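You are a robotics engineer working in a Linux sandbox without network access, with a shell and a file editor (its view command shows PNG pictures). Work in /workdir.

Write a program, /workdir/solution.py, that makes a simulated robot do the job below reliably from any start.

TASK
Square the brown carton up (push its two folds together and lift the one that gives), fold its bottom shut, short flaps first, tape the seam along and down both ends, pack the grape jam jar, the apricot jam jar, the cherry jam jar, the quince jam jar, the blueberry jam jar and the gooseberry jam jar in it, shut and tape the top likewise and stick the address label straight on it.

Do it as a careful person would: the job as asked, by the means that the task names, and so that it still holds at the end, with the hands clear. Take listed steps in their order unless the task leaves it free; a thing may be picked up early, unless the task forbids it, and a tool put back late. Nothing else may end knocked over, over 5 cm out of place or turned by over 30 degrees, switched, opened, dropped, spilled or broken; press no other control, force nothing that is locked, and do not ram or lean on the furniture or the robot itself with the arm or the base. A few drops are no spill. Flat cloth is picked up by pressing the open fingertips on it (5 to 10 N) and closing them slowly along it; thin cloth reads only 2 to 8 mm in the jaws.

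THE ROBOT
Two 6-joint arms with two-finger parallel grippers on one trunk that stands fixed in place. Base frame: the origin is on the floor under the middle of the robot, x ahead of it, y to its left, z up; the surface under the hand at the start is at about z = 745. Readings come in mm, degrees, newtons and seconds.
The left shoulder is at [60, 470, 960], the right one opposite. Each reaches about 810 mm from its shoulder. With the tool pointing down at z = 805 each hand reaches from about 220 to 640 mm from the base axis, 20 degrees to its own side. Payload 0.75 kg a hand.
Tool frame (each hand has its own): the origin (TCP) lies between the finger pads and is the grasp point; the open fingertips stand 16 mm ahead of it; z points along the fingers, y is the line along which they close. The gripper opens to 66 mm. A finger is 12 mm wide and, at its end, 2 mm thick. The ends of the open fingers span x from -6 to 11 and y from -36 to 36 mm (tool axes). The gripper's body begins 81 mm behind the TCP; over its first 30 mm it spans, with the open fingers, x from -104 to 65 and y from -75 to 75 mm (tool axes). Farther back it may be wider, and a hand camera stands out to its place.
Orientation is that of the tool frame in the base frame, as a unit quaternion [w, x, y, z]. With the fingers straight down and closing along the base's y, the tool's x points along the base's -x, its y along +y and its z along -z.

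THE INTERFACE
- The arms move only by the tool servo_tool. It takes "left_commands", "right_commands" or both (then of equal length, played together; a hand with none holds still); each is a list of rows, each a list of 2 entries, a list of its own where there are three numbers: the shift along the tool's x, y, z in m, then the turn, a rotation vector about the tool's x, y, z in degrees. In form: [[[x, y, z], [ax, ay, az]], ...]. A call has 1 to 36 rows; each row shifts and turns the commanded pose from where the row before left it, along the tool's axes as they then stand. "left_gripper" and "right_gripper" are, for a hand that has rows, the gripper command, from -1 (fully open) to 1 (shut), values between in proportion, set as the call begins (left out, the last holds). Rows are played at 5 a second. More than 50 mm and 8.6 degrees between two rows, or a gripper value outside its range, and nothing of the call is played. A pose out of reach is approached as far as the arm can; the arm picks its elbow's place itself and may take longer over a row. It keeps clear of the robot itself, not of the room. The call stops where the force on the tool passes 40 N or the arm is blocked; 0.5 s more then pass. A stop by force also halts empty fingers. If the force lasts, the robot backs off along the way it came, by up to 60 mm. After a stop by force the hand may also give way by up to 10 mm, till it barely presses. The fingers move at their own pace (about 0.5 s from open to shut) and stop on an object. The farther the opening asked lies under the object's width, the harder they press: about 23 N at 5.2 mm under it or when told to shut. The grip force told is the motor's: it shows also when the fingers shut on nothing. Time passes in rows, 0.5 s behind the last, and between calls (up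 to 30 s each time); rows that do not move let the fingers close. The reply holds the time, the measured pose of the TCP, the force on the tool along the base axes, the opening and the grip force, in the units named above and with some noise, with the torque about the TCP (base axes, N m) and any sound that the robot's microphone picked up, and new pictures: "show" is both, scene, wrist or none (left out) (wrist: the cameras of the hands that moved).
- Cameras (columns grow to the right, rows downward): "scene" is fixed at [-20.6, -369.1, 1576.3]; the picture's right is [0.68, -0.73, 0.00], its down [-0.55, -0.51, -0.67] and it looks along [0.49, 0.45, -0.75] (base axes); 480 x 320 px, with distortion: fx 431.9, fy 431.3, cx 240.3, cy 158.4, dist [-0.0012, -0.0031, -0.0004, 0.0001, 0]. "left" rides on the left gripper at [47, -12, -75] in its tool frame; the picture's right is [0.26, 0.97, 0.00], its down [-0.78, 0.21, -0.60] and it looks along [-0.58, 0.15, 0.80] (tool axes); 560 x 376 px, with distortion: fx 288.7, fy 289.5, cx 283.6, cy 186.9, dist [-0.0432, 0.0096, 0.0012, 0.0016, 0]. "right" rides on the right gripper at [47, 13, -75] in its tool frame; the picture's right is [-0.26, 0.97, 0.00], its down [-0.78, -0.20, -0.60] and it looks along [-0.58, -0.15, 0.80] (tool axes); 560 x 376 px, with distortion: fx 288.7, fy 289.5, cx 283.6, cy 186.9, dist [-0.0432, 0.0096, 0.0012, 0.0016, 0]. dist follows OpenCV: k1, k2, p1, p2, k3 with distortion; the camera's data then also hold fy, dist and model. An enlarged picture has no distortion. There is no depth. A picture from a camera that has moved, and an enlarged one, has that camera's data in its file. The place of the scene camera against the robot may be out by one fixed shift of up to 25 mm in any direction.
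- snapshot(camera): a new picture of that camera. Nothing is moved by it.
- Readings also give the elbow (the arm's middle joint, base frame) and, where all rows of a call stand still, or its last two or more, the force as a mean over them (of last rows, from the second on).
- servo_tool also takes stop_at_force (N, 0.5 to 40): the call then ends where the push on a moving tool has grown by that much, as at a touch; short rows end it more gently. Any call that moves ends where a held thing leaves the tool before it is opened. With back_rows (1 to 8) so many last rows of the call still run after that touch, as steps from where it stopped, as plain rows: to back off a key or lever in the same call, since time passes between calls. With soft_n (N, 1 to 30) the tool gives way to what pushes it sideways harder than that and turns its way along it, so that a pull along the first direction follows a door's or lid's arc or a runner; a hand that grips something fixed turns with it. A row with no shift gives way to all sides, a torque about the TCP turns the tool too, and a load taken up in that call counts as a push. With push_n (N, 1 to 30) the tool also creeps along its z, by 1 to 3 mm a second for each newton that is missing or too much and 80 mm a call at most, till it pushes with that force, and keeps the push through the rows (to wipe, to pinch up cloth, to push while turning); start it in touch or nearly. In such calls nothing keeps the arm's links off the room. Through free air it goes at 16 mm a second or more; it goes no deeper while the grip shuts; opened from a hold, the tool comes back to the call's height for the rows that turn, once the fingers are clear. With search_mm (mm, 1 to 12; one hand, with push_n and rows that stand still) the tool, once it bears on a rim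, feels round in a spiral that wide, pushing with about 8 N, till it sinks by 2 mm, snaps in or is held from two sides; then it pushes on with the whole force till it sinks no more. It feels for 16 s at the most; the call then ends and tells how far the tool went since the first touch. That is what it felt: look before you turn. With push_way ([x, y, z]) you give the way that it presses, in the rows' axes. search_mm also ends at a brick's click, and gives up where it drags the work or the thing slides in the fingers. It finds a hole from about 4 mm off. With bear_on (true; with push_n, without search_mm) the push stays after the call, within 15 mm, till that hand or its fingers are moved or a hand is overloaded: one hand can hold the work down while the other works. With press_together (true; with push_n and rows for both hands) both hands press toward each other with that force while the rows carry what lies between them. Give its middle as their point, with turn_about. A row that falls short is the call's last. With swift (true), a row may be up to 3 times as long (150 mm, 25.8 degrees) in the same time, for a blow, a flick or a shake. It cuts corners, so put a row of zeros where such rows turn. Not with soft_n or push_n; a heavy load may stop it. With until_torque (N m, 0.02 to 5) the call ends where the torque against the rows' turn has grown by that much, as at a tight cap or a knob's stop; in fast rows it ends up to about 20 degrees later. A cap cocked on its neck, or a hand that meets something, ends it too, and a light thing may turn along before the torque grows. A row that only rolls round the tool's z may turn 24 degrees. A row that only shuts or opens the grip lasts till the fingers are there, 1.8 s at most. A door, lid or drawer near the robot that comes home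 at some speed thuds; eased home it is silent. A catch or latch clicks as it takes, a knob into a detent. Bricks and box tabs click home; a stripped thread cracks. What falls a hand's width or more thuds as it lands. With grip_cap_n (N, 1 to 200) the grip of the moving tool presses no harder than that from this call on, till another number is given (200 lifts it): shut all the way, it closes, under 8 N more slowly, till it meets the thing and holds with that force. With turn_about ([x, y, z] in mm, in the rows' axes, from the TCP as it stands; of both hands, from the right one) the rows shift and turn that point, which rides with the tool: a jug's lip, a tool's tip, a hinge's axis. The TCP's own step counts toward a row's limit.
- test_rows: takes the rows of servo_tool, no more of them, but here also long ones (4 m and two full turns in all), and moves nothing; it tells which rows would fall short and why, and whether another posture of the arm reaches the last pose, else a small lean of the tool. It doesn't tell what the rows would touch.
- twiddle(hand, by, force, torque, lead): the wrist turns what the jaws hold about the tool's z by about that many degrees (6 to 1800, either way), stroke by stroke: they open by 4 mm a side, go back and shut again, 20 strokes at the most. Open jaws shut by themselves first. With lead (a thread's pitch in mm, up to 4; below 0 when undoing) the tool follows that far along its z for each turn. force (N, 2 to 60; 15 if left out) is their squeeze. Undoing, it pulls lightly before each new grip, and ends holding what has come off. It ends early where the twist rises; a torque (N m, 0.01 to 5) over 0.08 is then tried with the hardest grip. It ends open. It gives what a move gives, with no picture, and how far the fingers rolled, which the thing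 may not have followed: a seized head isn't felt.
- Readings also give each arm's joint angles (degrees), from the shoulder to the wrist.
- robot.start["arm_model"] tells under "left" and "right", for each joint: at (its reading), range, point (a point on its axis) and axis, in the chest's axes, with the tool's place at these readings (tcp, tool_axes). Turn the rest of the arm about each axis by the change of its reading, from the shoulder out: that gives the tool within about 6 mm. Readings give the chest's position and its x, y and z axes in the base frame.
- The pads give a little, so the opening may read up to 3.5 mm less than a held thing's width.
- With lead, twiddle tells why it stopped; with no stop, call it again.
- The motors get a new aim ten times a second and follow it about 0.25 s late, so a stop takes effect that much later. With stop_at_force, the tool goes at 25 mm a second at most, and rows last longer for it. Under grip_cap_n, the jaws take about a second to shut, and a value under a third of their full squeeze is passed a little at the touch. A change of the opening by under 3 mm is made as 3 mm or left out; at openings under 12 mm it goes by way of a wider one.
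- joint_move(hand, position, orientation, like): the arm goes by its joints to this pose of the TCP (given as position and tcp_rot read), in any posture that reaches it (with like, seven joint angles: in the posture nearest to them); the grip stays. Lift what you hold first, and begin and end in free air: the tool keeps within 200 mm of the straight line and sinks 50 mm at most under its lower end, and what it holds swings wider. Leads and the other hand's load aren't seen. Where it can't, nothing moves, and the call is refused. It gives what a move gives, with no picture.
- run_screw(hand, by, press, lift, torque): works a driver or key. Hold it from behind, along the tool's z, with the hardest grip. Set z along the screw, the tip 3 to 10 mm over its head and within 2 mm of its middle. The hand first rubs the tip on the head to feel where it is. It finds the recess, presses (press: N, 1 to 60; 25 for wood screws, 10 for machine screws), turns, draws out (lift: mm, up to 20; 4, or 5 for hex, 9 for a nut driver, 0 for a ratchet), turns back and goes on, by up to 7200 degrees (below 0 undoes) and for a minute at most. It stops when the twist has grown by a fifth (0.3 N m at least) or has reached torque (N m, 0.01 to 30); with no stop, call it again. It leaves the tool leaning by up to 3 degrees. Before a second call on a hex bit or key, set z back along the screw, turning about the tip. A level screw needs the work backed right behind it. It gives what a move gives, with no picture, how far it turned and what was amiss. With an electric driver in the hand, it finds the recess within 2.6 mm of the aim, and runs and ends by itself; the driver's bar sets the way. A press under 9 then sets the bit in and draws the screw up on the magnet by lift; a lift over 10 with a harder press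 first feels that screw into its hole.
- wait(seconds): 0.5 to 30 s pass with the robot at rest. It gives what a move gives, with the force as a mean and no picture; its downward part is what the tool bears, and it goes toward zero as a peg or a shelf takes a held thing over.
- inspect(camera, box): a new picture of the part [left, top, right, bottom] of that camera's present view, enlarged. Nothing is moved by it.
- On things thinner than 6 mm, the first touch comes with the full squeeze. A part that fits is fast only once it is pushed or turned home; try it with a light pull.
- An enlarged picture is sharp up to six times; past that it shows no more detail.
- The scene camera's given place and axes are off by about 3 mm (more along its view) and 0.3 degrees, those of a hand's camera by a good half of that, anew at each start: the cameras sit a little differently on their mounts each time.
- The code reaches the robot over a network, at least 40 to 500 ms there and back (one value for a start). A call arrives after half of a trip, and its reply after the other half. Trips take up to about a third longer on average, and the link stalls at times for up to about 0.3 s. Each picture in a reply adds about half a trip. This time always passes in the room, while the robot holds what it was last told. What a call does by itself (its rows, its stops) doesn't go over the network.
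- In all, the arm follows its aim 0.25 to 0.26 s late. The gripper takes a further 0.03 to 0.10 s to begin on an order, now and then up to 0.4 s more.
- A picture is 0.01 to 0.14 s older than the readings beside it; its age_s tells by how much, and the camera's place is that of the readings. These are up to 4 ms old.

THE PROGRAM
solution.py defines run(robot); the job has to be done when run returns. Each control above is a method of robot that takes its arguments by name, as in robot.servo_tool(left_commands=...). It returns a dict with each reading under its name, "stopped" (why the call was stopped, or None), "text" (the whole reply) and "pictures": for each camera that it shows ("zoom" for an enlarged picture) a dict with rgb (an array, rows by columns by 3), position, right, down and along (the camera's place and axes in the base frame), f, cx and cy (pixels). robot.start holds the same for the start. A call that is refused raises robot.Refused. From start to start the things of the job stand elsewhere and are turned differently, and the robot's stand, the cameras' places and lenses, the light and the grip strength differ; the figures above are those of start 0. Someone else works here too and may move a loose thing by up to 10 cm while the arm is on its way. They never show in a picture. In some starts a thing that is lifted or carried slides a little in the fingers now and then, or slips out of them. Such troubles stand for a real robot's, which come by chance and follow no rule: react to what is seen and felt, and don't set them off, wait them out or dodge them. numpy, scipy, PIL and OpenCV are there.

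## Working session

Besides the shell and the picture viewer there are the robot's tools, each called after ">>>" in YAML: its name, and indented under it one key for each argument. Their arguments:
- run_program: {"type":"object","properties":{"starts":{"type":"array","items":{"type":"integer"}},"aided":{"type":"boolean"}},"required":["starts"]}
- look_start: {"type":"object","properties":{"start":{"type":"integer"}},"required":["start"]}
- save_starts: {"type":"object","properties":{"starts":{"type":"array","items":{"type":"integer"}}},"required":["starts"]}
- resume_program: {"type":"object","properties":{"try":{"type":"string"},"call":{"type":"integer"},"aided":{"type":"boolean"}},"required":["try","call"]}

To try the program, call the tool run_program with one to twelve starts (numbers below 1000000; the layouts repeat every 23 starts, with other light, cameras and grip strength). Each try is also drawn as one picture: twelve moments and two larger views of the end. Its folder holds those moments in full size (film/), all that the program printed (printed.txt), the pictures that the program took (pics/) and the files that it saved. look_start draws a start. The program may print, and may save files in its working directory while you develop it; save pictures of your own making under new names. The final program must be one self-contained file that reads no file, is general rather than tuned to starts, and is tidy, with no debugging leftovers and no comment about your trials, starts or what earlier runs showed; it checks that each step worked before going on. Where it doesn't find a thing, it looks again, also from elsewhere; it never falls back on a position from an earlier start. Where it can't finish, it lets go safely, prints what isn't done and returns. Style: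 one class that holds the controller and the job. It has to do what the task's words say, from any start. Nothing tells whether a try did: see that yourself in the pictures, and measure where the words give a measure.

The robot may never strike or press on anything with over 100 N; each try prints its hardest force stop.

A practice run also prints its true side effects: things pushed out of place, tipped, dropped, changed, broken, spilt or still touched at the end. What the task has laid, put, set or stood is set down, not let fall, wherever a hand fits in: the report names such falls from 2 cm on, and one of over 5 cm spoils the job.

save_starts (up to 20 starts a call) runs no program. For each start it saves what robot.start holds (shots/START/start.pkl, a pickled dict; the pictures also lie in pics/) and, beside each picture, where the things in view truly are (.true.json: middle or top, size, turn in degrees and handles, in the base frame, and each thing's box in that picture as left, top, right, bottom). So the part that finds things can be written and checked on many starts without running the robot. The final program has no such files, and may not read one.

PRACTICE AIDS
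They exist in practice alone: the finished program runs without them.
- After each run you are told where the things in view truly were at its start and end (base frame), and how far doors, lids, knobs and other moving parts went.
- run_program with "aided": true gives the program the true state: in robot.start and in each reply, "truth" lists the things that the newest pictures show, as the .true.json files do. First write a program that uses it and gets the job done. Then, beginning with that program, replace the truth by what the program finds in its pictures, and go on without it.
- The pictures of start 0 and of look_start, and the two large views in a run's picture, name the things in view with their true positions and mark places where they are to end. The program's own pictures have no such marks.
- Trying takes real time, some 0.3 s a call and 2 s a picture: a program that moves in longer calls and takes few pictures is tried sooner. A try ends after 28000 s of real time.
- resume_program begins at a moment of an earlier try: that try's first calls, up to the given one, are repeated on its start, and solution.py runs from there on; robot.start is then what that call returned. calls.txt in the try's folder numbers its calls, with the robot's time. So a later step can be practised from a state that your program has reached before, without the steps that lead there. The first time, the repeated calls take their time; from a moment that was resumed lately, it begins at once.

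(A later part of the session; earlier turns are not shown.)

```bash
cd /workdir && sed -n 520,1047p p5_job.py
```

```text
        self.move("right", ahead(backed(pose, 35)), grip=56)
        self.confirm_thing("right", "tape gun")
        self.settle("right", 1.5)
        self.move("right", pose, step=10)
        if not 14 < self.grip("right", 0) < 28:
            raise RuntimeError("the jaws missed the tape gun")
        self.things.pop("tape gun")
        self.gun_home = self.gun_home or tuple(place)
        self.way_back["right"] = self.put_gun
        self.bear_gun(GRASP + vec(-1, 0, 1.5))
        self.shift("right", 30 * EZ, step=6)
        self.move("right", ahead(self.resting_gun(place, 70, 18)), step=12, turn=3)
        self.check_gun()
        self.go("right", *[self.taping(*key) for key in TAPE_WAY])
        self.check_gun()

    def bear_gun(self, seat):
        point, R = seat_of(seat)
        self.seat, self.load["right"] = seat, (GUN_MASS, (GUN_CENTRE - point) @ R, (skin(GUN, 30) - point) @ R)

    def see_gun(self):
        """See how the gun sits in the jaws now."""
        seat, support = fit_seat(self.view("right"))
        self.note_seat(seat, support)
        if borne_out(support) > 0.17:
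            self.bear_gun(seat)

    def check_gun(self):
        self.see_gun()
        if abs(self.seat - GRASP).max() > 9:
            raise RuntimeError("the tape gun has slid in the jaws")
        self.plan_taping()

    def put_gun(self):
        """Lay the gun back where it was first taken, or as near as the arm gets with it as it sits in the jaws."""
        def way(place):
            return [ahead(self.resting_gun(place, 70, 18)), self.resting_gun(place, 25), self.resting_gun(place)]

        def score(place):
            return min(self.suits("right", way(place), [])[0], gaps(skin(bulk("tape gun", place)), self.fixed()[1:]).min() - 12)

        self.see_gun()
        place, _ = best([self.gun_home + vec(on, 0, turn) for on in (0, 18, 32) for turn in (0, 12, -12)], score, -9)
        if np.linalg.norm((self.aim("right")[0] - way(place)[0][0])[:2]) > 20:
            self.go("right", *way(place))
            self.see_gun()
        _, above, pose = way(place)
        self.move("right", above)
        self.move("right", pose, step=4)
        self.release("right")
        self.put("tape gun", place)
        self.gun_home = None
        self.move("right", pose, pose, pose)
        self.grip("right", 56)
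        self.draw_off("right")

    def run_tape(self, press):
        """Roll tape up the far wall, along the seam and down the near wall, and cut it there.

        On the far wall the gun stands steep, or its side plate would keep the roller off. On the near one it gives in
        the jaws, and the hand follows up.
        """
        (M, u, v), (point, R) = self.upright(), seat_of(self.seat)
        spot, shift = (ROLLER - point) @ R, np.zeros(3)

        def roll(*keys, step=6, push=None, give=0):
            self.move("right", *[self.taping(*key, shift + give) for key in keys], step=step, turn=3, about=spot,
                      push=None if push is None else push[0] * u + push[1] * EZ)
            self.note_roller(M + 50.25 * EZ + shift, u)

        self.heard = ""
        for harder in range(3):
            roll((135, 25, -19), (130, -35, -18), step=15, push=(0, 0))
            roll((121, -35, -14), (116, -35, -13), step=3)
            wall = self.bear("right", -(7 + harder) * u, spot)
            roll((116, -10, -13), step=4, give=wall)
            if "rip" in self.heard:
                break
            self.note("NO RIP")
            roll((130, -10, -18), push=(0, 0))
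        else:
            roll((135, 50, -19))
            raise RuntimeError("the tape doesn't stick to the carton")
        shift += wall
        roll((116, 4, -16), (109, 16, -19), step=4, push=(-1, 0))
        roll((92, 17, -19), (92, 12, -19), step=4, push=(0, 0))
        shift += self.bear("right", -12 * EZ, spot)
        roll((50, 12, -19), step=8)
        self.hold_aside(M, u, v)
        roll((-40, 12, -25), (-95, 12, -40), step=10)
        roll((-108, 12, -45), step=4, push=(-2, -8))
        roll((-122, 8, -48), (-126, -4, -51), step=4, push=(0, 0))
        roll((-122, -14, -55), (-116, -14, -55), step=2)
        shift += self.bear("right", 6 * u, spot, 6)
        give = np.zeros(3)
        for height in (-22, -31, -40):
            give += self.bear("right", press * u, spot, max(0, 18 - give @ u))
            self.note("  give", round(give @ u))
            roll((-116, height, -55), step=4, give=give)
        for farther in (0, 2, 4):
            roll((-115, -42 - farther, -48), (farther / 2 - 114, -42 - farther, farther - 36), push=(6, 0), give=give / 2)
            if "snap" in self.heard:
                break
            self.note("NO SNAP")
        roll((-126, -38, -36), push=(0, 0))
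        roll((-136, -10, -36), (-140, 30, -30))
        self.note("heard", self.heard)
        self.shift("left", 60 * EZ, push=0 * EZ)
        roll((-100, 55, -28), (0, 55, -25), (135, 50, -19), step=20)

    def hold_aside(self, M, u, v):
        """The left hand leaves the seam and holds the carton down beside it."""
        def pressing(roll, height):
            return tips_at(M + 52 * v - 15 * u + (HINGE[0] + 5 + height) * EZ, frame(slant(-v, 45), y=roll * u))

        side = self.plan("left", pressing, [(1,), (-1,)], [(50,), (0,)])
        self.move("left", *[moved(self.aim("left"), by) for by in (15 * EZ, 60 * EZ - 30 * u + 60 * v)],
                  step=12, push=0 * EZ)
        self.go("left", side(50), side(0))
        self.move("left", side(0), step=8)
        self.move("left", side(-1), side(-1), push=-25 * EZ)

    def taped(self):
        """Look at the shut carton from both ends: does tape run along the seam and down them?"""
        M, u, v = self.upright()
        top, seams, walls = M + (HINGE[0] + BOARD / 2) * EZ, [], []

        def covered(points):
            pixels = project(view, points[:, None] + vec(-50, -42, 42, 50, -10, 0, 10)[:, None] * v)
            yellow = sample(likeness(view, "card"), pixels)[..., 3]
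            return np.median(yellow[:, 4:], 1) - np.median(yellow[:, :4], 1) > 0.15

        for hand in HANDS:
            end = SIDE[hand] * u
            view = self.look(hand, top + 80 * end, yaw_of(-end) - 30 * SIDE[hand], (45, 55), (280, 240))
            self.park(hand)
            seams.append(covered(top + np.arange(-88, 89, 8)[:, None] * u))
            walls.append(covered(top + (LONG + BOARD) * end - np.arange(10, 31, 5)[:, None] * EZ).mean())
            self.note_views("taped", [view])
        self.note("  tape", np.any(seams, 0).mean(), walls)
        return np.any(seams, 0).mean() > 0.9 and min(walls) > 0.7

    def close_end(self, empty):
        """Shut the upper flaps and tape them; a strip that falls short gets another over it, up to three."""
        while not (self.strips[empty] and is_shut(self.box) and self.taped()):
            self.find_carton(self.box, *[changed(self.box, upper=SPRUNG)] * bool(is_shut(self.box)))
            if self.strips[empty] >= 3:
                if not is_shut(self.box):
                    raise RuntimeError("the tape doesn't hold the flaps")
                self.undone.append("taping down both ends")
                return
            self.centre(not empty)
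            self.shut_flaps(empty)
            self.mark("shut%d" % empty)
            self.tape_end(empty)

    def tape_end(self, empty):
        self.seat, holding = GRASP, self.aim("left")
        self.plan_taping()
        self.persist(self.take_gun, partial(self.let_go, "right"))
        self.move("left", holding, step=4, push=-25 * EZ)
        self.run_tape(7 + self.strips[empty])
        self.strips[empty] += 1
        self.put_gun()
        self.find_carton()

    # ------------------------------------------------------------------ turning over

    def righting(self, lying):
        """A hand and its poses that stand the carton from its side on its shut end, and how well they suit."""
        end, walls = self.at_work(lying), plates(lying)[:4]

        def score(option):
            poses = carrying(lying, end, 5, 2, 0, *option[1:])
            return min(self.suits(option[0], poses, width=50)[0], self.suits(option[0], poses[:2], walls, 50)[0] + 10)

        option, value = best(product(HANDS, (30, 15, 0, -15, -30), (30, 22), (1, -1)), score)
        self.note("righting", option, round(value))
        return option and (option[0], carrying(lying, end, 5, 2, 0, *option[1:]), end), value

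    def tip_over(self):
        """Lift the carton by its end walls near an upper edge, and lay it on its side as it swings round."""
        M, _, v = self.upright()
        yaw, corner = self.box[2], M - 56 * v + 34 * EZ

        def lying(x, y, turned):
            return carton(x, y, turned, 90, 180 - self.box[4], lower=SHUT)

        def keys(x, y, turned):
            end, across = vec(x, y, TABLE + 129.5) + 34 * heading(turned + 90), heading(turned + 90)
            return [(corner + 40 * EZ, yaw, -25, 15), (corner, yaw, -25, 8), (corner, yaw, -25, 0),
                    (corner + 25 * EZ, yaw, -25, 0), (end - 80 * across + 80 * EZ, turned, -25, 0)] + [
                (end - 80 * (1 - t) * across + 80 * (1 - t**1.6) * EZ, turned, 15 - 25 * t, 0)
                for t in np.linspace(0, 1, 7)] + [(end, turned, -10, 4), (end + 50 * EZ, turned, -20, 20)]

        def planned(*place):
            return {hand: self.choose(hand, partial(tipping, hand), [(1,), (-1,)], keys(*place)) for hand in HANDS}

        def score(place):
            value = gaps(outline(lying(*place)), self.fixed()).min()
            if value > 0:
                value = min(value, *[found[1] for found in planned(*place).values()])
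            return min(value, self.righting(lying(*place))[1]) if value > 0 else value - 20

        places = sorted(product((380, 365, 395, 350), range(-55, 86, 20), (-60, -50, -70, -80)),
                        key=lambda place: abs(place[0] - 380) + abs(place[1] - M[1] - 5) + 2 * abs(place[2] + 60))
        place, value = best(places, score, enough=6)
        self.note("TIP", place, round(value))
        if value < -10:
            raise RuntimeError("there is no room to turn the carton over")
        hands, path = {hand: found[0] for hand, found in planned(*place).items()}, keys(*place)
        self.go_both(hands, path)
        self.confirm()
        for leg, step, force in ((path[1:2], 12, 0), (path[2:3], 2, 7), (path[3:4], 6, 7), (path[4:5], 10, 7),
                                 (path[5:-2], 10, 7), (path[-2:-1], 1, 0), (path[-1:], 12, 0)):
            self.move_both(hands, *leg, step=step, grip=66, pushes=inward(leg[0][1], force))
            self.note_state()
        self.find_carton(lying(*place), self.box)

    def turn_over(self):
        """From whatever state the carton has got to, stand it on its taped end."""
        if self.box[3] < 45 and not is_shut(self.box, lower=True):
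            self.centre()
            self.tip_over()
        if self.box[3] > 45:
            found, value = self.righting(self.box)
            if value < -8:
                raise RuntimeError("no hand reaches the lying carton's flap")
            self.carry(*found)
        if self.box[3] > 45 or not is_shut(self.box, lower=True):
            raise RuntimeError("the carton hasn't turned over")

    # ------------------------------------------------------------------ packing

    def spread_flaps(self):
        """Bend the short flaps outward, to make room for the hand."""
        self.upright()

        def rolling(flap, farthest, lean, roll, share, back=0):
            return backed(pinching(self.box, flap, -share * farthest, 29, 0, lean, roll), back)

        hands = {hand: self.plan(hand, partial(rolling, 2 - SIDE[hand]), product((55, 45), (0, -15, 15, -30, 30, -45), (1, -1)),
                                 [(0, 60), (0,), (0.5,), (1,), (0.55, 50)]) for hand in HANDS}
        self.go_both(hands, [(0, 60), (1,)])
        self.confirm()
        self.move_both(hands, (0,), grip=44)
        self.move_both(hands, (0,), (0,), (0,), grip=0)
        self.move_both(hands, *zip(np.linspace(0.1, 1, 10)), pushes=dict.fromkeys(HANDS, -3 * EZ))
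        self.move_both(hands, *zip(np.linspace(0.9, 0.55, 5)), pushes=dict.fromkeys(HANDS, 0 * EZ))
        self.move_both(hands, (0.55,), (0.55,), grip=30)
        self.move_both(hands, (0.55, 55))
        self.find_carton(changed(self.box, upper=(0, -27, 0, -27)))

    def spare_places(self, name):
        """Level places on the jars' board and beside it, where this jar would be clear of everything; the roomiest first."""
        (x, y, yaw), blocks = self.places["board"], self.fixed(name, "board") + plates(self.box)
        places = [vec(x, y, TABLE + 10 * (abs(across) < 90)) + along * heading(yaw) + across * heading(yaw + 90)
                  for along in (0, -45, 45, -90, 90) for across in (0, -45, 45, -145, 145)]
        room = gaps(np.array(places) + 30 * EZ, blocks)
        return [places[k] for k in np.argsort(-room.clip(0, 80), kind="stable") if room[k] > 45 and places[k][1] < 540]

    def turn_jar(self, name, middle, yaws, last):
        """Take a jar leaning toward one of the yaws, and set it down with that side under it.

        If the arm has no room for that, the jar is only moved to where it has.
        """
        blocks, places = self.fixed(name) + plates(self.box), self.spare_places(name)[:8]

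        def poses(yaw, lean, roll, turn, place, swing):
            rest = JAR_HEIGHT / 2 if last and turn else JAR_RADIUS
            take, leave = across_jar(middle, yaw, lean, roll), across_jar(place + (rest - 2) * EZ, yaw + swing, lean - turn, roll)
            return [backed(take, 70), take, moved(take, 85 * EZ), moved(leave, 85 * EZ), leave, backed(leave, 70)]

        def score(option):
            (yaw, _, roll, turn, place, swing), value = option, self.suits("left", poses(*option), blocks)[0]
            if value > -5 and not (last and turn):
                value = min(value, self.suits("left", [across_jar(place + 25 * EZ, yaw + swing, 45, roll)], blocks)[0])
            return value

        for turn, leans in ((90, (45, 35, 55)), (0, (0, 20, -20, -45)))[:1 + last]:
            takes = [take for take in product(yaws, leans, (1, -1))
                     if self.suits("left", [backed(across_jar(middle, *take), 70), across_jar(middle, *take)], blocks)[0] > -3]
            option, value = best([(*take, turn, place, swing) for place in places
                                  for swing in (0, 45, -45, 90, -90, 135, -135) for take in takes[:6]], score, 4)
            if value > -5:
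                break
        else:
            raise RuntimeError(f"the left hand has no room to stand the {name} jam jar up")
        self.note("QUARTER", option, round(value))
        way = poses(*option)
        self.go("left", *way)
        self.move("left", backed(way[1], 40))
        self.settle("left")
        self.move("left", way[1], step=8)
        self.grip_jar(name, way[1:-1])
        self.move("left", *way[2:4], moved(way[4], 15 * EZ))
        self.move("left", way[4], step=4)
        self.release("left")
        self.put(name, option[4] + JAR_HEIGHT * EZ)
        self.grip("left", 66)
        self.move("left", way[5], step=12)
        return option

    def grip_jar(self, name, way):
        if not 40 < self.grip("left", 0) < 56:
            raise RuntimeError(f"the jaws missed the {name} jam jar")
        self.jar, self.load["left"] = name, (0.15, vec(0, 0, 30), NO_LOAD[2])
        self.way_back["left"] = partial(self.retrace, "left", way)

    def stand_jar(self, name):
        """Find a jar that may have fallen, and stand it upright, a quarter turn at a time."""
        for _ in range(5):
            state = self.find_jar(name)
            if state[4] == 0:
                return
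            self.turn_jar(name, jar_middle(state), [state[2] + 180] if state[4] == 90 else range(0, 360, 30), state[4] == 90)
        raise RuntimeError(f"the {name} jam jar won't stand")

    def pack(self, name):
        """Lift a jar from where it stands, and stand it in its place in the carton."""
        along, across = SLOTS[JARS.index(name)]
        self.centre(name != JARS[0])
        if min(self.box[6], self.box[8]) > -15:
            self.spread_flaps()
        M, K = carton_pose(self.box)
        if name in self.sought and (abs((self.places[name] - M) @ K)[:2] > (LONG, SHORT)).any():
            self.stand_jar(name)
        self.sought.add(name)
        self.find("left", name, yaw_of(self.places[name] - self.arm["left"][1]))
        others = self.fixed(name)

        def lid(height=0):
            M, u, v = self.upright()
            place = M + np.interp(height, (80, 170), (62 * along, 31 * along - 31)) * u + 31 * across * v
            return vec(*place[:2], TABLE + (7.5 if along else 3.5) + JAR_HEIGHT + height)

        def in_carton(pitch, lean, height):
            _, u, v = self.upright()
            return tips_at(lid(height) - 14 * EZ, rot(u, lean * across) @ rot(v, -pitch) @ frame(-EZ, x=-across * v))

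        def at_jar(pitch, lean, turn, height):
            inward = (self.arm["left"][1] - self.places[name]) * (1, 1, 0)
            inward *= np.interp(height, (80, 170), (0, max(0, 1 - 520 / np.linalg.norm(inward))))
            return tips_at(self.places[name] + inward + (height - 14) * EZ, rot(EZ, turn) @ in_carton(pitch, lean, 0)[1])

        def poses(*option):
            return [*[at_jar(*option, height) for height in (45, 0, 80, 170)],
                    *[in_carton(*option[:2], height) for height in (170, 80, 0)]]

        if np.linalg.norm(self.places[name] - lid()) > 14:
            options = product((11 * along, 11 * along + 5), (10, 16, 21), sorted(range(-170, 181, 10), key=abs))
            option, value = best(options, lambda option: self.suits("left", poses(*option), others)[0], 5)
            self.note("PACK", option, round(value))
            if value < -8:
                raise RuntimeError(f"the left hand has no room to pack the {name} jam jar")
            jar, slot = partial(at_jar, *option), partial(in_carton, *option[:2])
            self.go("left", *poses(*option))
            self.places[name] = self.confirm_thing("left", name)
            self.move("left", jar(20))
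            self.settle("left")
            self.move("left", jar(0), step=8)
            self.grip_jar(name, poses(*option)[1:])
            self.move("left", jar(20), step=8)
            self.move("left", jar(80), jar(170), slot(170), step=30)
            self.box = self.confirm("right")
            self.move("left", slot(80))
            self.settle("left")
            self.move("left", slot(15), step=12)
            self.move("left", slot(-2), step=4)
            self.release("left")
            self.put(name, lid())
            self.grip("left", 57)
            self.move("left", slot(80), slot(105), step=15)
            self.note_jars()
            self.confirm_thing("left", name)
            self.move("left", slot(150), step=15)
        self.things.pop(name)

    # ------------------------------------------------------------------ label

    def stick_label(self):
        """Peel the label off its feeder, lay it along the carton's top and wipe it down."""
        _, u, v = self.upright()
        self.find("right", "label", self.places["label"][2] + 20, least=0.55, rises=(70, 60), distances=(260, 300))
        middle, way = vec(*self.places["label"][:2], LABEL_LEVEL), heading(self.places["label"][2])

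        def taking(turn, lean, roll, along, height):
            R = frame(slant(rot(EZ, turn) @ way, lean), x=roll * np.cross(EZ, way))
            return tips_at(middle + (along - LABEL_LENGTH / 2) * way + height * EZ, R)

        def laying(turn, lean, roll, along, height):
            R = rot(v, 5) @ rot(EZ, yaw_of(u) - yaw_of(way)) @ taking(turn, lean, roll, 0, 0)[1]
            return tips_at(self.on_label(along, height), R)

        def wiping(lean, turn, roll, along, height):
            return tips_at(self.on_label(along, height + 2), frame(slant(rot(EZ, turn) @ -v, lean), y=roll * v))

        def poses(option):
            return [taking(*option, *key) for key in ((-40, 15), (13, 0), (25, 125))] + [
                laying(*option, *key) for key in ((-18, 110), (-41, 24), (-85, 35))]

        def score(option):
            return min(self.suits("right", poses(option)[:3], self.fixed("label") + plates(self.box), 30)[0],
                       self.suits("right", poses(option), self.fixed("label"), 30)[0])

        option, value = best(product((15, 30, 0, 45, 60), (65, 55), (-1, 1)), score, 1)
        self.note("LABEL", option, round(value))
        if value < -8:
            raise RuntimeError("the right hand has no room at the label")
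        take, lay = partial(taking, *option), partial(laying, *option)
        wipe = self.plan("left", wiping, product((30, 20, 10), (0, 20, -20, 40), (1, -1)),
                         [(50, 110), (45, 0), (-50, 0)], width=0)
        self.go("right", *poses(option))
        self.move("right", take(-15, 3), step=10, grip=26)
        self.confirm_thing("right", "label")
        self.settle("right")
        self.move("right", take(13, 0), step=6)
        self.grip("right", 0)
        self.move("right", take(13, 15), take(16, 35), take(22, 60), take(25, 125), step=5)
        self.way_back["right"] = partial(self.retrace, "right", [take(13, 0), take(16, 35), take(25, 125), lay(-18, 110)])
        self.box = self.confirm("left")
        self.move("right", lay(-18, 110))
        self.go("left", wipe(50, 110), wipe(45, 0), wipe(-50, 0))
        self.move("right", lay(-18, 80))
        self.release("right")
        self.move("right", *[lay(*key) for key in ((-18, 62), (-27, 50), (-36, 36), (-41, 24))], step=5)
        self.move("left", wipe(45, 12), grip=0)
        self.move("left", wipe(45, -1), step=4, push=-8 * EZ)
        self.move("left", wipe(10, -1), step=8)
        self.grip("right", 14)
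        self.move("right", lay(-55, 22), lay(-85, 35), step=5)
        self.shift("right", 60 * EZ - 80 * EY)
        self.move("left", wipe(-50, -1), step=8)
        self.shift("left", 100 * EZ, push=0 * EZ)

    def on_label(self, along, height):
        """A point over the line on the carton's top along which the label is to lie."""
        M, u, v = self.upright()
        return M + along * u - 25 * v + (HINGE[0] + BOARD / 2 + height) * EZ

    def labelled(self):
        """Does the label lie on the carton's top?"""
        middle = self.on_label(0, 0)
        place, support = locate([self.view(hand) for hand in HANDS], "white", partial(label_shape, height=middle[2]),
                                vec(*middle[:2], self.box[2]), (10, 10, 6), 48, range(-30, 31, 6))
        self.note_label(place, support)
        if borne_out(support) > 0.4 and abs(place[2] - self.box[2]) > 10:
            self.undone.append("getting the label straight")
        return borne_out(support) > 0.4

    def label(self):
        if not self.labelled():
            self.stick_label()
            self.find_carton()
            if not self.labelled():
                raise RuntimeError("the label isn't on the carton")

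    # ------------------------------------------------------------------ the job

    def retrace(self, hand, poses):
        """Bring what the hand holds back along the way that it came."""
        poses = line(poses[0], poses, 10)
        here = np.argmin([np.linalg.norm(p - self.aim(hand)[0]) for p, _ in poses])
        self.move(hand, *poses[here::-1], push=0 * EZ)

    def draw_off(self, hand):
        ways = [moved(backed(self.aim(hand), back), up * EZ) for back, up in ((55, 22), (0, 55), (35, 0))]
        ways = [way for way in ways if behind(way) < max(0, behind(self.aim(hand))) + 1]
        way, value = best(ways, lambda way: self.suits(hand, [self.aim(hand), way], [], q=self.q[hand])[0], -4)
        if value > -12:
            self.move(hand, way, step=12)

    def let_go(self, *hands):
        """Put back what the hands hold, open them, and draw them off the work."""
        for hand in hands or HANDS:
            if hand in self.way_back:
                with suppress(RuntimeError):
                    self.shift(hand, 15 * EZ, push=0 * EZ)
                self.way_back[hand]()
                self.release(hand)
            self.grip(hand, self.last[hand + "_gripper_width"] + 25, push=0 * EZ)
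            self.draw_off(hand)

    def recover(self):
        self.let_go()
        if "unseen" not in self.things:
            self.find_carton(thorough=True)

    def persist(self, step, recover, tries=7):
        """Do a step; after trouble, recover and try it again."""
        for attempt in range(tries):
            try:
                if attempt:
                    recover()
                return step()
            except (RuntimeError, self.robot.Refused) as trouble:
                print("Trouble:", trouble)
                self.note_trouble(trouble)
        raise RuntimeError("it failed too often")

    def steps(self):
        return [("finding the things", self.find_things),
                ("squaring the carton up", self.set_up),
                ("shutting and taping its bottom", partial(self.close_end, True)),
                ("turning it over", self.turn_over),
                *[(f"packing the {name} jam jar", partial(self.pack, name)) for name in JARS],
                ("shutting and taping its top", partial(self.close_end, False)),
                ("sticking the label on", self.label)]

    def work(self):
        steps = self.steps()
        with suppress(RuntimeError):
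            while steps:
                self.persist(steps[0][1], self.recover)
                steps.pop(0)
        for hand in HANDS * 2 if steps else ():
            with suppress(RuntimeError, self.robot.Refused):
                self.let_go(hand)
        for hand in HANDS:
            with suppress(RuntimeError, self.robot.Refused):
                if hand not in self.way_back:
                    self.park(hand)
        self.undone += [name for name, _ in steps]
        print("Not done: " + "; ".join(self.undone) if self.undone else "The parcel is done.")


def run(robot):
    Packer(robot).work()
```

```bash
cd /workdir && cat p3_ctl.py
```

```text
class Packer:
    """The controller of both arms, the camera work and the job.

    Whatever goes wrong in a step raises RuntimeError; the step is then tried anew from a fresh look.
    """

    def __init__(self, robot):
        self.robot, self.last = robot, robot.start
        self.arm = dict(AS_READ)
        self.errors = {hand: np.zeros(14) for hand in HANDS}
        self.load = {hand: NO_LOAD for hand in HANDS}
        self.command, self.q, self.slack, self.push = {}, {}, {}, {}
        self.things = {"unseen": [block((0, -900, 0), (900, 900, TABLE + 110)),
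                                  block((0, -320, 0), (20, 320, 400), vec(590, 0, TABLE), rot(EY, 20))]}
        self.tint = {hand: np.zeros(2) for hand in HANDS}
        self.places, self.doubts, self.way_back, self.jar, self.sought = {}, {}, {}, None, set()
        self.box, self.gun_home, self.seat, self.steepest, self.swerve = None, None, GRASP, -13, 0
        self.heard, self.strips, self.undone = "", [0, 0], []
        for hand in HANDS:
            self.resync(hand)

    # ------------------------------------------------------------------ arm control

    def call(self, tool, **arguments):
        reply = getattr(self.robot, tool)(**arguments)
        if "left_position" in reply:
            self.last = reply
        self.heard += str(reply.get("heard", ""))
        return reply

    def read_pose(self, hand):
        w, x, y, z = self.last[hand + "_tcp_rot"]
        return vec(*self.last[hand + "_position"]), Rotation.from_quat([x, y, z, w]).as_matrix()

    def read_joints(self, hand):
        q = np.delete(vec(*self.last[hand + "_joint angles"]), 2)
        exact = ik(AS_READ[hand], self.read_pose(hand), q)
        return q if exact is None or abs(exact - q).max() > 1 else exact

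    def measured(self, hand):
        """Where the tool truly is."""
        return fk(self.arm[hand], self.read_joints(hand) + self.errors[hand][:6])

    def aim(self, hand):
        """Where the tool was last meant to be."""
        return fk(self.arm[hand], self.q[hand])

    def lag(self, hand, spot=TIP):
        """How far a point of the tool is from where it was meant to be."""
        (p, R), (p0, R0) = self.measured(hand), self.aim(hand)
        return p + R @ spot - p0 - R0 @ spot

    def resync(self, hand):
        """Take the present pose as the commanded one, as the robot does after a stop."""
        self.command[hand] = self.read_pose(hand)
        self.q[hand] = self.read_joints(hand) + self.errors[hand][:6]
        self.slack[hand], self.push[hand] = np.zeros(6), np.r_[0, 0, 0, TIP]

    def release(self, hand):
        """Note that the hand holds nothing any more; a jar will be somewhere under it."""
        if hand == "left" and self.jar:
            self.put(self.jar, vec(*self.measured(hand)[0][:2], LID_LEVEL))
            self.jar = None
        self.load[hand] = NO_LOAD
        self.way_back.pop(hand, None)

    def motor_pose(self, hand):
        """The pose to command so that the soft joints come to their aim against gravity, friction and the push."""
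        give = sag(self.arm[hand], self.q[hand], self.load[hand], self.push[hand])
        drag = (FRICTION + FRICTION_OF_LOAD * abs(give)) * self.slack[hand]
        return fk(AS_READ[hand], self.q[hand] - give + drag - self.errors[hand][:6])

    def check(self, reply, hands):
        short = [hand for hand in hands if f"{hand} hand out of reach" in reply["text"]]
        for hand in HANDS if reply["stopped"] else short:
            self.resync(hand)
        for hand in hands:
            if f"({hand} hand): the held thing left" in (reply["stopped"] or ""):
                self.release(hand)
        if reply["stopped"] or short:
            raise RuntimeError(reply["stopped"] or f"the {short[0]} hand fell short")

    def play(self, paths, grips=None, pushes=None, **options):
        """Move the hands through their lists of poses together, and let them come to rest.

        On the way each hand's push goes over to the one given: a force and, if not the fingertips, its place.
        """
        count, plans = max(len(poses) for poses in paths.values()), {}
        for hand, poses in paths.items():
            angles = follow(self.arm[hand], poses, self.q[hand])
            if angles is None or margin(angles - self.errors[hand][:6]) < 1.5:
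                raise RuntimeError(f"the {hand} hand can't reach its place")
            angles = [self.q[hand], *angles] + [angles[-1]] * (count + 2 - len(poses))
            slack, old, plans[hand] = self.slack[hand], self.push[hand], []
            new = np.r_[(pushes or {}).get(hand, old), TIP][:6]
            for k, (before, q) in enumerate(zip(angles, angles[1:])):
                slack = np.clip(slack + (q - before) / 0.15, -1, 1)
                plans[hand].append((q, slack, old + (new - old) * min(1, (k + 1) / count)))
            plans[hand].append((angles[-1], np.zeros(6), new))
        for first in range(0, count + 3, 36):
            arguments = dict(options)
            for hand, plan in plans.items():
                rows = arguments[hand + "_commands"] = []
                for self.q[hand], self.slack[hand], self.push[hand] in plan[first:first + 36]:
                    (p0, R0), (p, R) = self.command[hand], self.motor_pose(hand)
                    share = 1 / max(1, np.linalg.norm(p - p0) / 49, np.linalg.norm(rotvec(R0.T @ R)) / 8.5)
                    shift, turn = share * (p - p0), share * rotvec(R0.T @ R)
                    rows.append([(shift @ R0 / 1000).tolist(), turn.tolist()])
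                    self.command[hand] = p0 + shift, R0 @ rot(turn)
                if hand in (grips or {}):
                    arguments[hand + "_gripper"] = float(1 - np.clip(grips[hand], 0, 66) / 33)
            self.check(self.call("servo_tool", **arguments), paths)

    def move(self, hand, *waypoints, step=20.0, turn=6.0, about=TIP, grip=None, push=None, **options):
        poses = line(self.aim(hand), waypoints or [self.aim(hand)] * 2, step, turn, about)
        self.play({hand: poses}, None if grip is None else {hand: grip},
                  None if push is None else {hand: np.r_[push, about]}, **options)

    def move_both(self, makers, *keys, step=12.0, grip=None, pushes=None):
        """Both hands go in step through the poses that their makers give for the keys."""
        paths = {hand: [self.aim(hand)] for hand in HANDS}
        for key in keys:
            legs = {hand: line(paths[hand][-1], [makers[hand](*key)], step) for hand in HANDS}
            count = max(len(leg) for leg in legs.values())
            for hand, leg in legs.items():
                (p0, R0), (p, R) = paths[hand][-1], leg[-1]
                paths[hand] += [tips_at((p0 + R0 @ TIP) * (1 - t) + (p + R @ TIP) * t, R0 @ rot(rotvec(R0.T @ R), t))
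                                for t in np.arange(1, count + 1) / count]
        self.play({hand: poses[1:] for hand, poses in paths.items()},
                  None if grip is None else dict.fromkeys(HANDS, grip), pushes)

    def shift(self, hand, by, **options):
        self.move(hand, moved(self.aim(hand), by), **options)

    def grip(self, hand, width, **options):
        self.move(hand, grip=width, **options)
        return self.last[hand + "_gripper_width"]

    def settle(self, hand, within=1.2):
        """In free air, close up on the aim."""
        for _ in range(4):
            if np.linalg.norm(self.lag(hand)) < within:
                return
            error = self.q[hand] - self.read_joints(hand) - self.errors[hand][:6]
            self.slack[hand] = np.sign(error) * (abs(error) * LEVERS > within / 4)
            self.play({hand: [self.aim(hand)]})

    def bear(self, hand, force, spot=TIP, most=12.0):
        """Press with the force, and tell how far from the aim the surface was met; the aim goes there."""
        way, total = unit(force), 0.0
        self.move(hand, push=force, about=spot)
        for _ in range(3):
            further = np.clip(total + self.lag(hand, spot) @ way, -most, most) - total
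            if abs(further) < 1.5:
                break
            self.shift(hand, further * way, step=3)
            total += further
        return total * way

    def glide(self, hand, q):
        """Take a load gently to these joint angles, if the wrist needn't go straight on the way."""
        start = self.q[hand]
        if not self.load[hand][0] or min(start[4] * np.sign(q[4]), abs(q[4])) < 12:
            return False
        shares = (1 - cos(np.linspace(0, 180, 4 + int((abs(q - start) * LEVERS).max() / 13)))) / 2
        self.play({hand: [fk(self.arm[hand], start + share * (q - start)) for share in shares[1:]]})
        return True

    def swing(self, hand, q):
        """Go straight to these joint angles, by the joints, unless the tool would stray so far that the robot wouldn't."""
        before = self.q[hand]
        way = np.array([fk(self.arm[hand], between)[0] for between in np.linspace(before, q, 13)])
        if np.linalg.norm(way - np.linspace(way[0], way[-1], 13), axis=1).max() > 170 or way[:, 2].min() < way[::12, 2].min() - 40:
            return False
        self.q[hand], self.slack[hand], self.push[hand] = q, np.zeros(6), np.r_[0, 0, 0, TIP]
        position, axes = self.motor_pose(hand)
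        x, y, z, w = Rotation.from_matrix(axes).as_quat().tolist()
        try:
            reply = self.call("joint_move", hand=hand, position=position.tolist(), orientation=[w, x, y, z],
                              like=np.insert(q - self.errors[hand][:6], 2, 0).tolist())
        except self.robot.Refused:
            self.q[hand] = before
            return False
        self.command[hand] = position, axes
        self.check(reply, [hand])
        if abs(self.read_joints(hand) + self.errors[hand][:6] - q).max() > 15:
            self.q[hand] = ik(self.arm[hand], self.aim(hand), self.read_joints(hand))
            raise RuntimeError(f"the {hand} arm came into another posture")
        return True

    # ------------------------------------------------------------------ planning

    def fixed(self, *but):
        """Blocks round everything on the table but the carton and the things named."""
        return [PLATFORM] + [b for name, blocks in self.things.items() if name not in but for b in blocks]

    def other_arm(self, hand):
        other = HANDS[hand == "left"]
        return arm_blocks(self.arm[other], self.q[other])

    def around(self, hand):
        """Blocks round all that a hand has to keep clear of on its way."""
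        return self.fixed() + self.other_arm(hand) + ([] if self.box is None else plates(self.box))

    def suits(self, hand, poses, blocks=None, width=66.0, q=None):
        """How well a path suits the arm (below 0: not at all), and its joint angles in the best posture."""
        arm = self.arm[hand]
        if any(ik(arm, pose) is None for pose in poses):
            return -999.0, None
        poses = line(poses[0], poses, 35, 12)
        firsts = [ik(arm, poses[0], flip=flip) for flip in (0, 1)] if q is None else [q]
        angles = max((follow(arm, poses, first) for first in firsts), key=comfort)
        value, blocks = comfort(angles), self.fixed() if blocks is None else blocks
        if value > -15 and blocks:
            value = min(value, min(clearance(arm, q, blocks, width) for q in angles) - 3)
        return value, angles

    def choose(self, hand, maker, options, keys, blocks=None, width=66.0, enough=10):
        """The maker of poses bound to the option that suits the arm at the keys, and how well it does."""
        def score(option):
            return self.suits(hand, [maker(*option, *key) for key in keys], blocks, width)[0]

        option, value = best(options, score, enough)
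        self.note("choose", hand, round(value), option)
        return partial(maker, *option or ()), value

    def plan(self, hand, *arguments, **options):
        maker, value = self.choose(hand, *arguments, **options)
        if value < -8:
            raise RuntimeError(f"the {hand} hand has no room")
        return maker

    def room(self, hand, q, blocks):
        """The distance of the arm and its load from the blocks."""
        room, points = clearance(self.arm[hand], q, blocks), self.load[hand][2]
        if len(points):
            p, R = fk(self.arm[hand], q)
            room = min(room, gaps(p + points @ R.T, blocks).min())
        return room

    def route(self, hand, goal, wide=30):
        """Joint angles by way of which the arm gets to the goal through free air, if it can with so wide a berth."""
        arm, start = self.arm[hand], self.q[hand]
        blocks = self.around(hand) + [TABLE_TOP]
        ends = [(q, self.room(hand, q, blocks)) for q in (start, goal)]

        def free(a, b):
            return all(self.room(hand, q, blocks) >= min(wide, *[room - 3 + abs(q - end).max() / 2 for end, room in ends])
                       for q in np.linspace(a, b, 3 + int(abs(b - a).max() / 3))[1:-1])

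        def exits(q):
            pose = fk(arm, q)
            ways = [ik(arm, moved(backed(pose, back), up * EZ), q)
                    for up, back in ((70, 0), (50, 50), (0, 80), (150, 0), (130, 80))]
            return [[]] + [[way] for way in ways if margin(way) > 6 and free(q, way)]

        if free(start, goal):
            return [goal]
        random = np.random.default_rng(0)
        pairs = sorted(product(exits(start), exits(goal)), key=lambda pair: len(pair[0] + pair[1]))
        for attempt in range(len(pairs) + 400):
            (out, back), between = pairs[attempt % len(pairs)], []
            if attempt >= len(pairs):
                share = random.random(6) if attempt % 2 else random.random()
                q = start + (goal - start) * share + random.normal([0, -15, -10, 0, 0, 0], [15, 15, 15, 20, 20, 20])
                if margin(q) < 8 or abs(q[4]) < 12 or q[2] < 30 or self.room(hand, q, blocks) < wide:
                    continue
                between = [q]
            legs = (out or [start]) + between + (back or [goal])
            if all(free(a, b) for a, b in zip(legs, legs[1:])):
                return out + between + back + [goal]
        if wide > 6:
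            return self.route(hand, goal, wide - 12)
        raise RuntimeError(f"the {hand} arm finds no free way")

    def go(self, hand, *poses):
        """Travel through free air to the first pose, in the posture that suits all of them best."""
        value, angles = self.suits(hand, poses, [])
        if value < -10:
            raise RuntimeError(f"the {hand} hand can't reach its place")
        legs = self.route(hand, angles[0])
        while legs:
            if self.glide(hand, legs[0]) or self.swing(hand, legs[0]):
                legs.pop(0)
            elif abs(legs[0] - self.q[hand]).max() > 8:
                halts = [self.q[hand] + share * (legs[0] - self.q[hand]) for share in (0.5, 0.35, 0.65)]
                legs.insert(0, best(halts, lambda q: abs(q[4]))[0])
            else:
                raise RuntimeError(f"the {hand} arm finds no free way")

    def go_both(self, makers, keys):
        for hand in HANDS:
            self.go(hand, *[makers[hand](*key) for key in keys])

    def park(self, hand):
        """Take the hand aside, to where its camera overlooks the middle of the table."""
        pose = looking(hand, vec(350, 0, TABLE + 80), 78 * SIDE[hand], 45, 520)
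        if np.linalg.norm(self.aim(hand)[0] - pose[0]) > 20:
            self.go(hand, pose)
        if self.last[hand + "_gripper_width"] < 60:
            self.grip(hand, 66)
```

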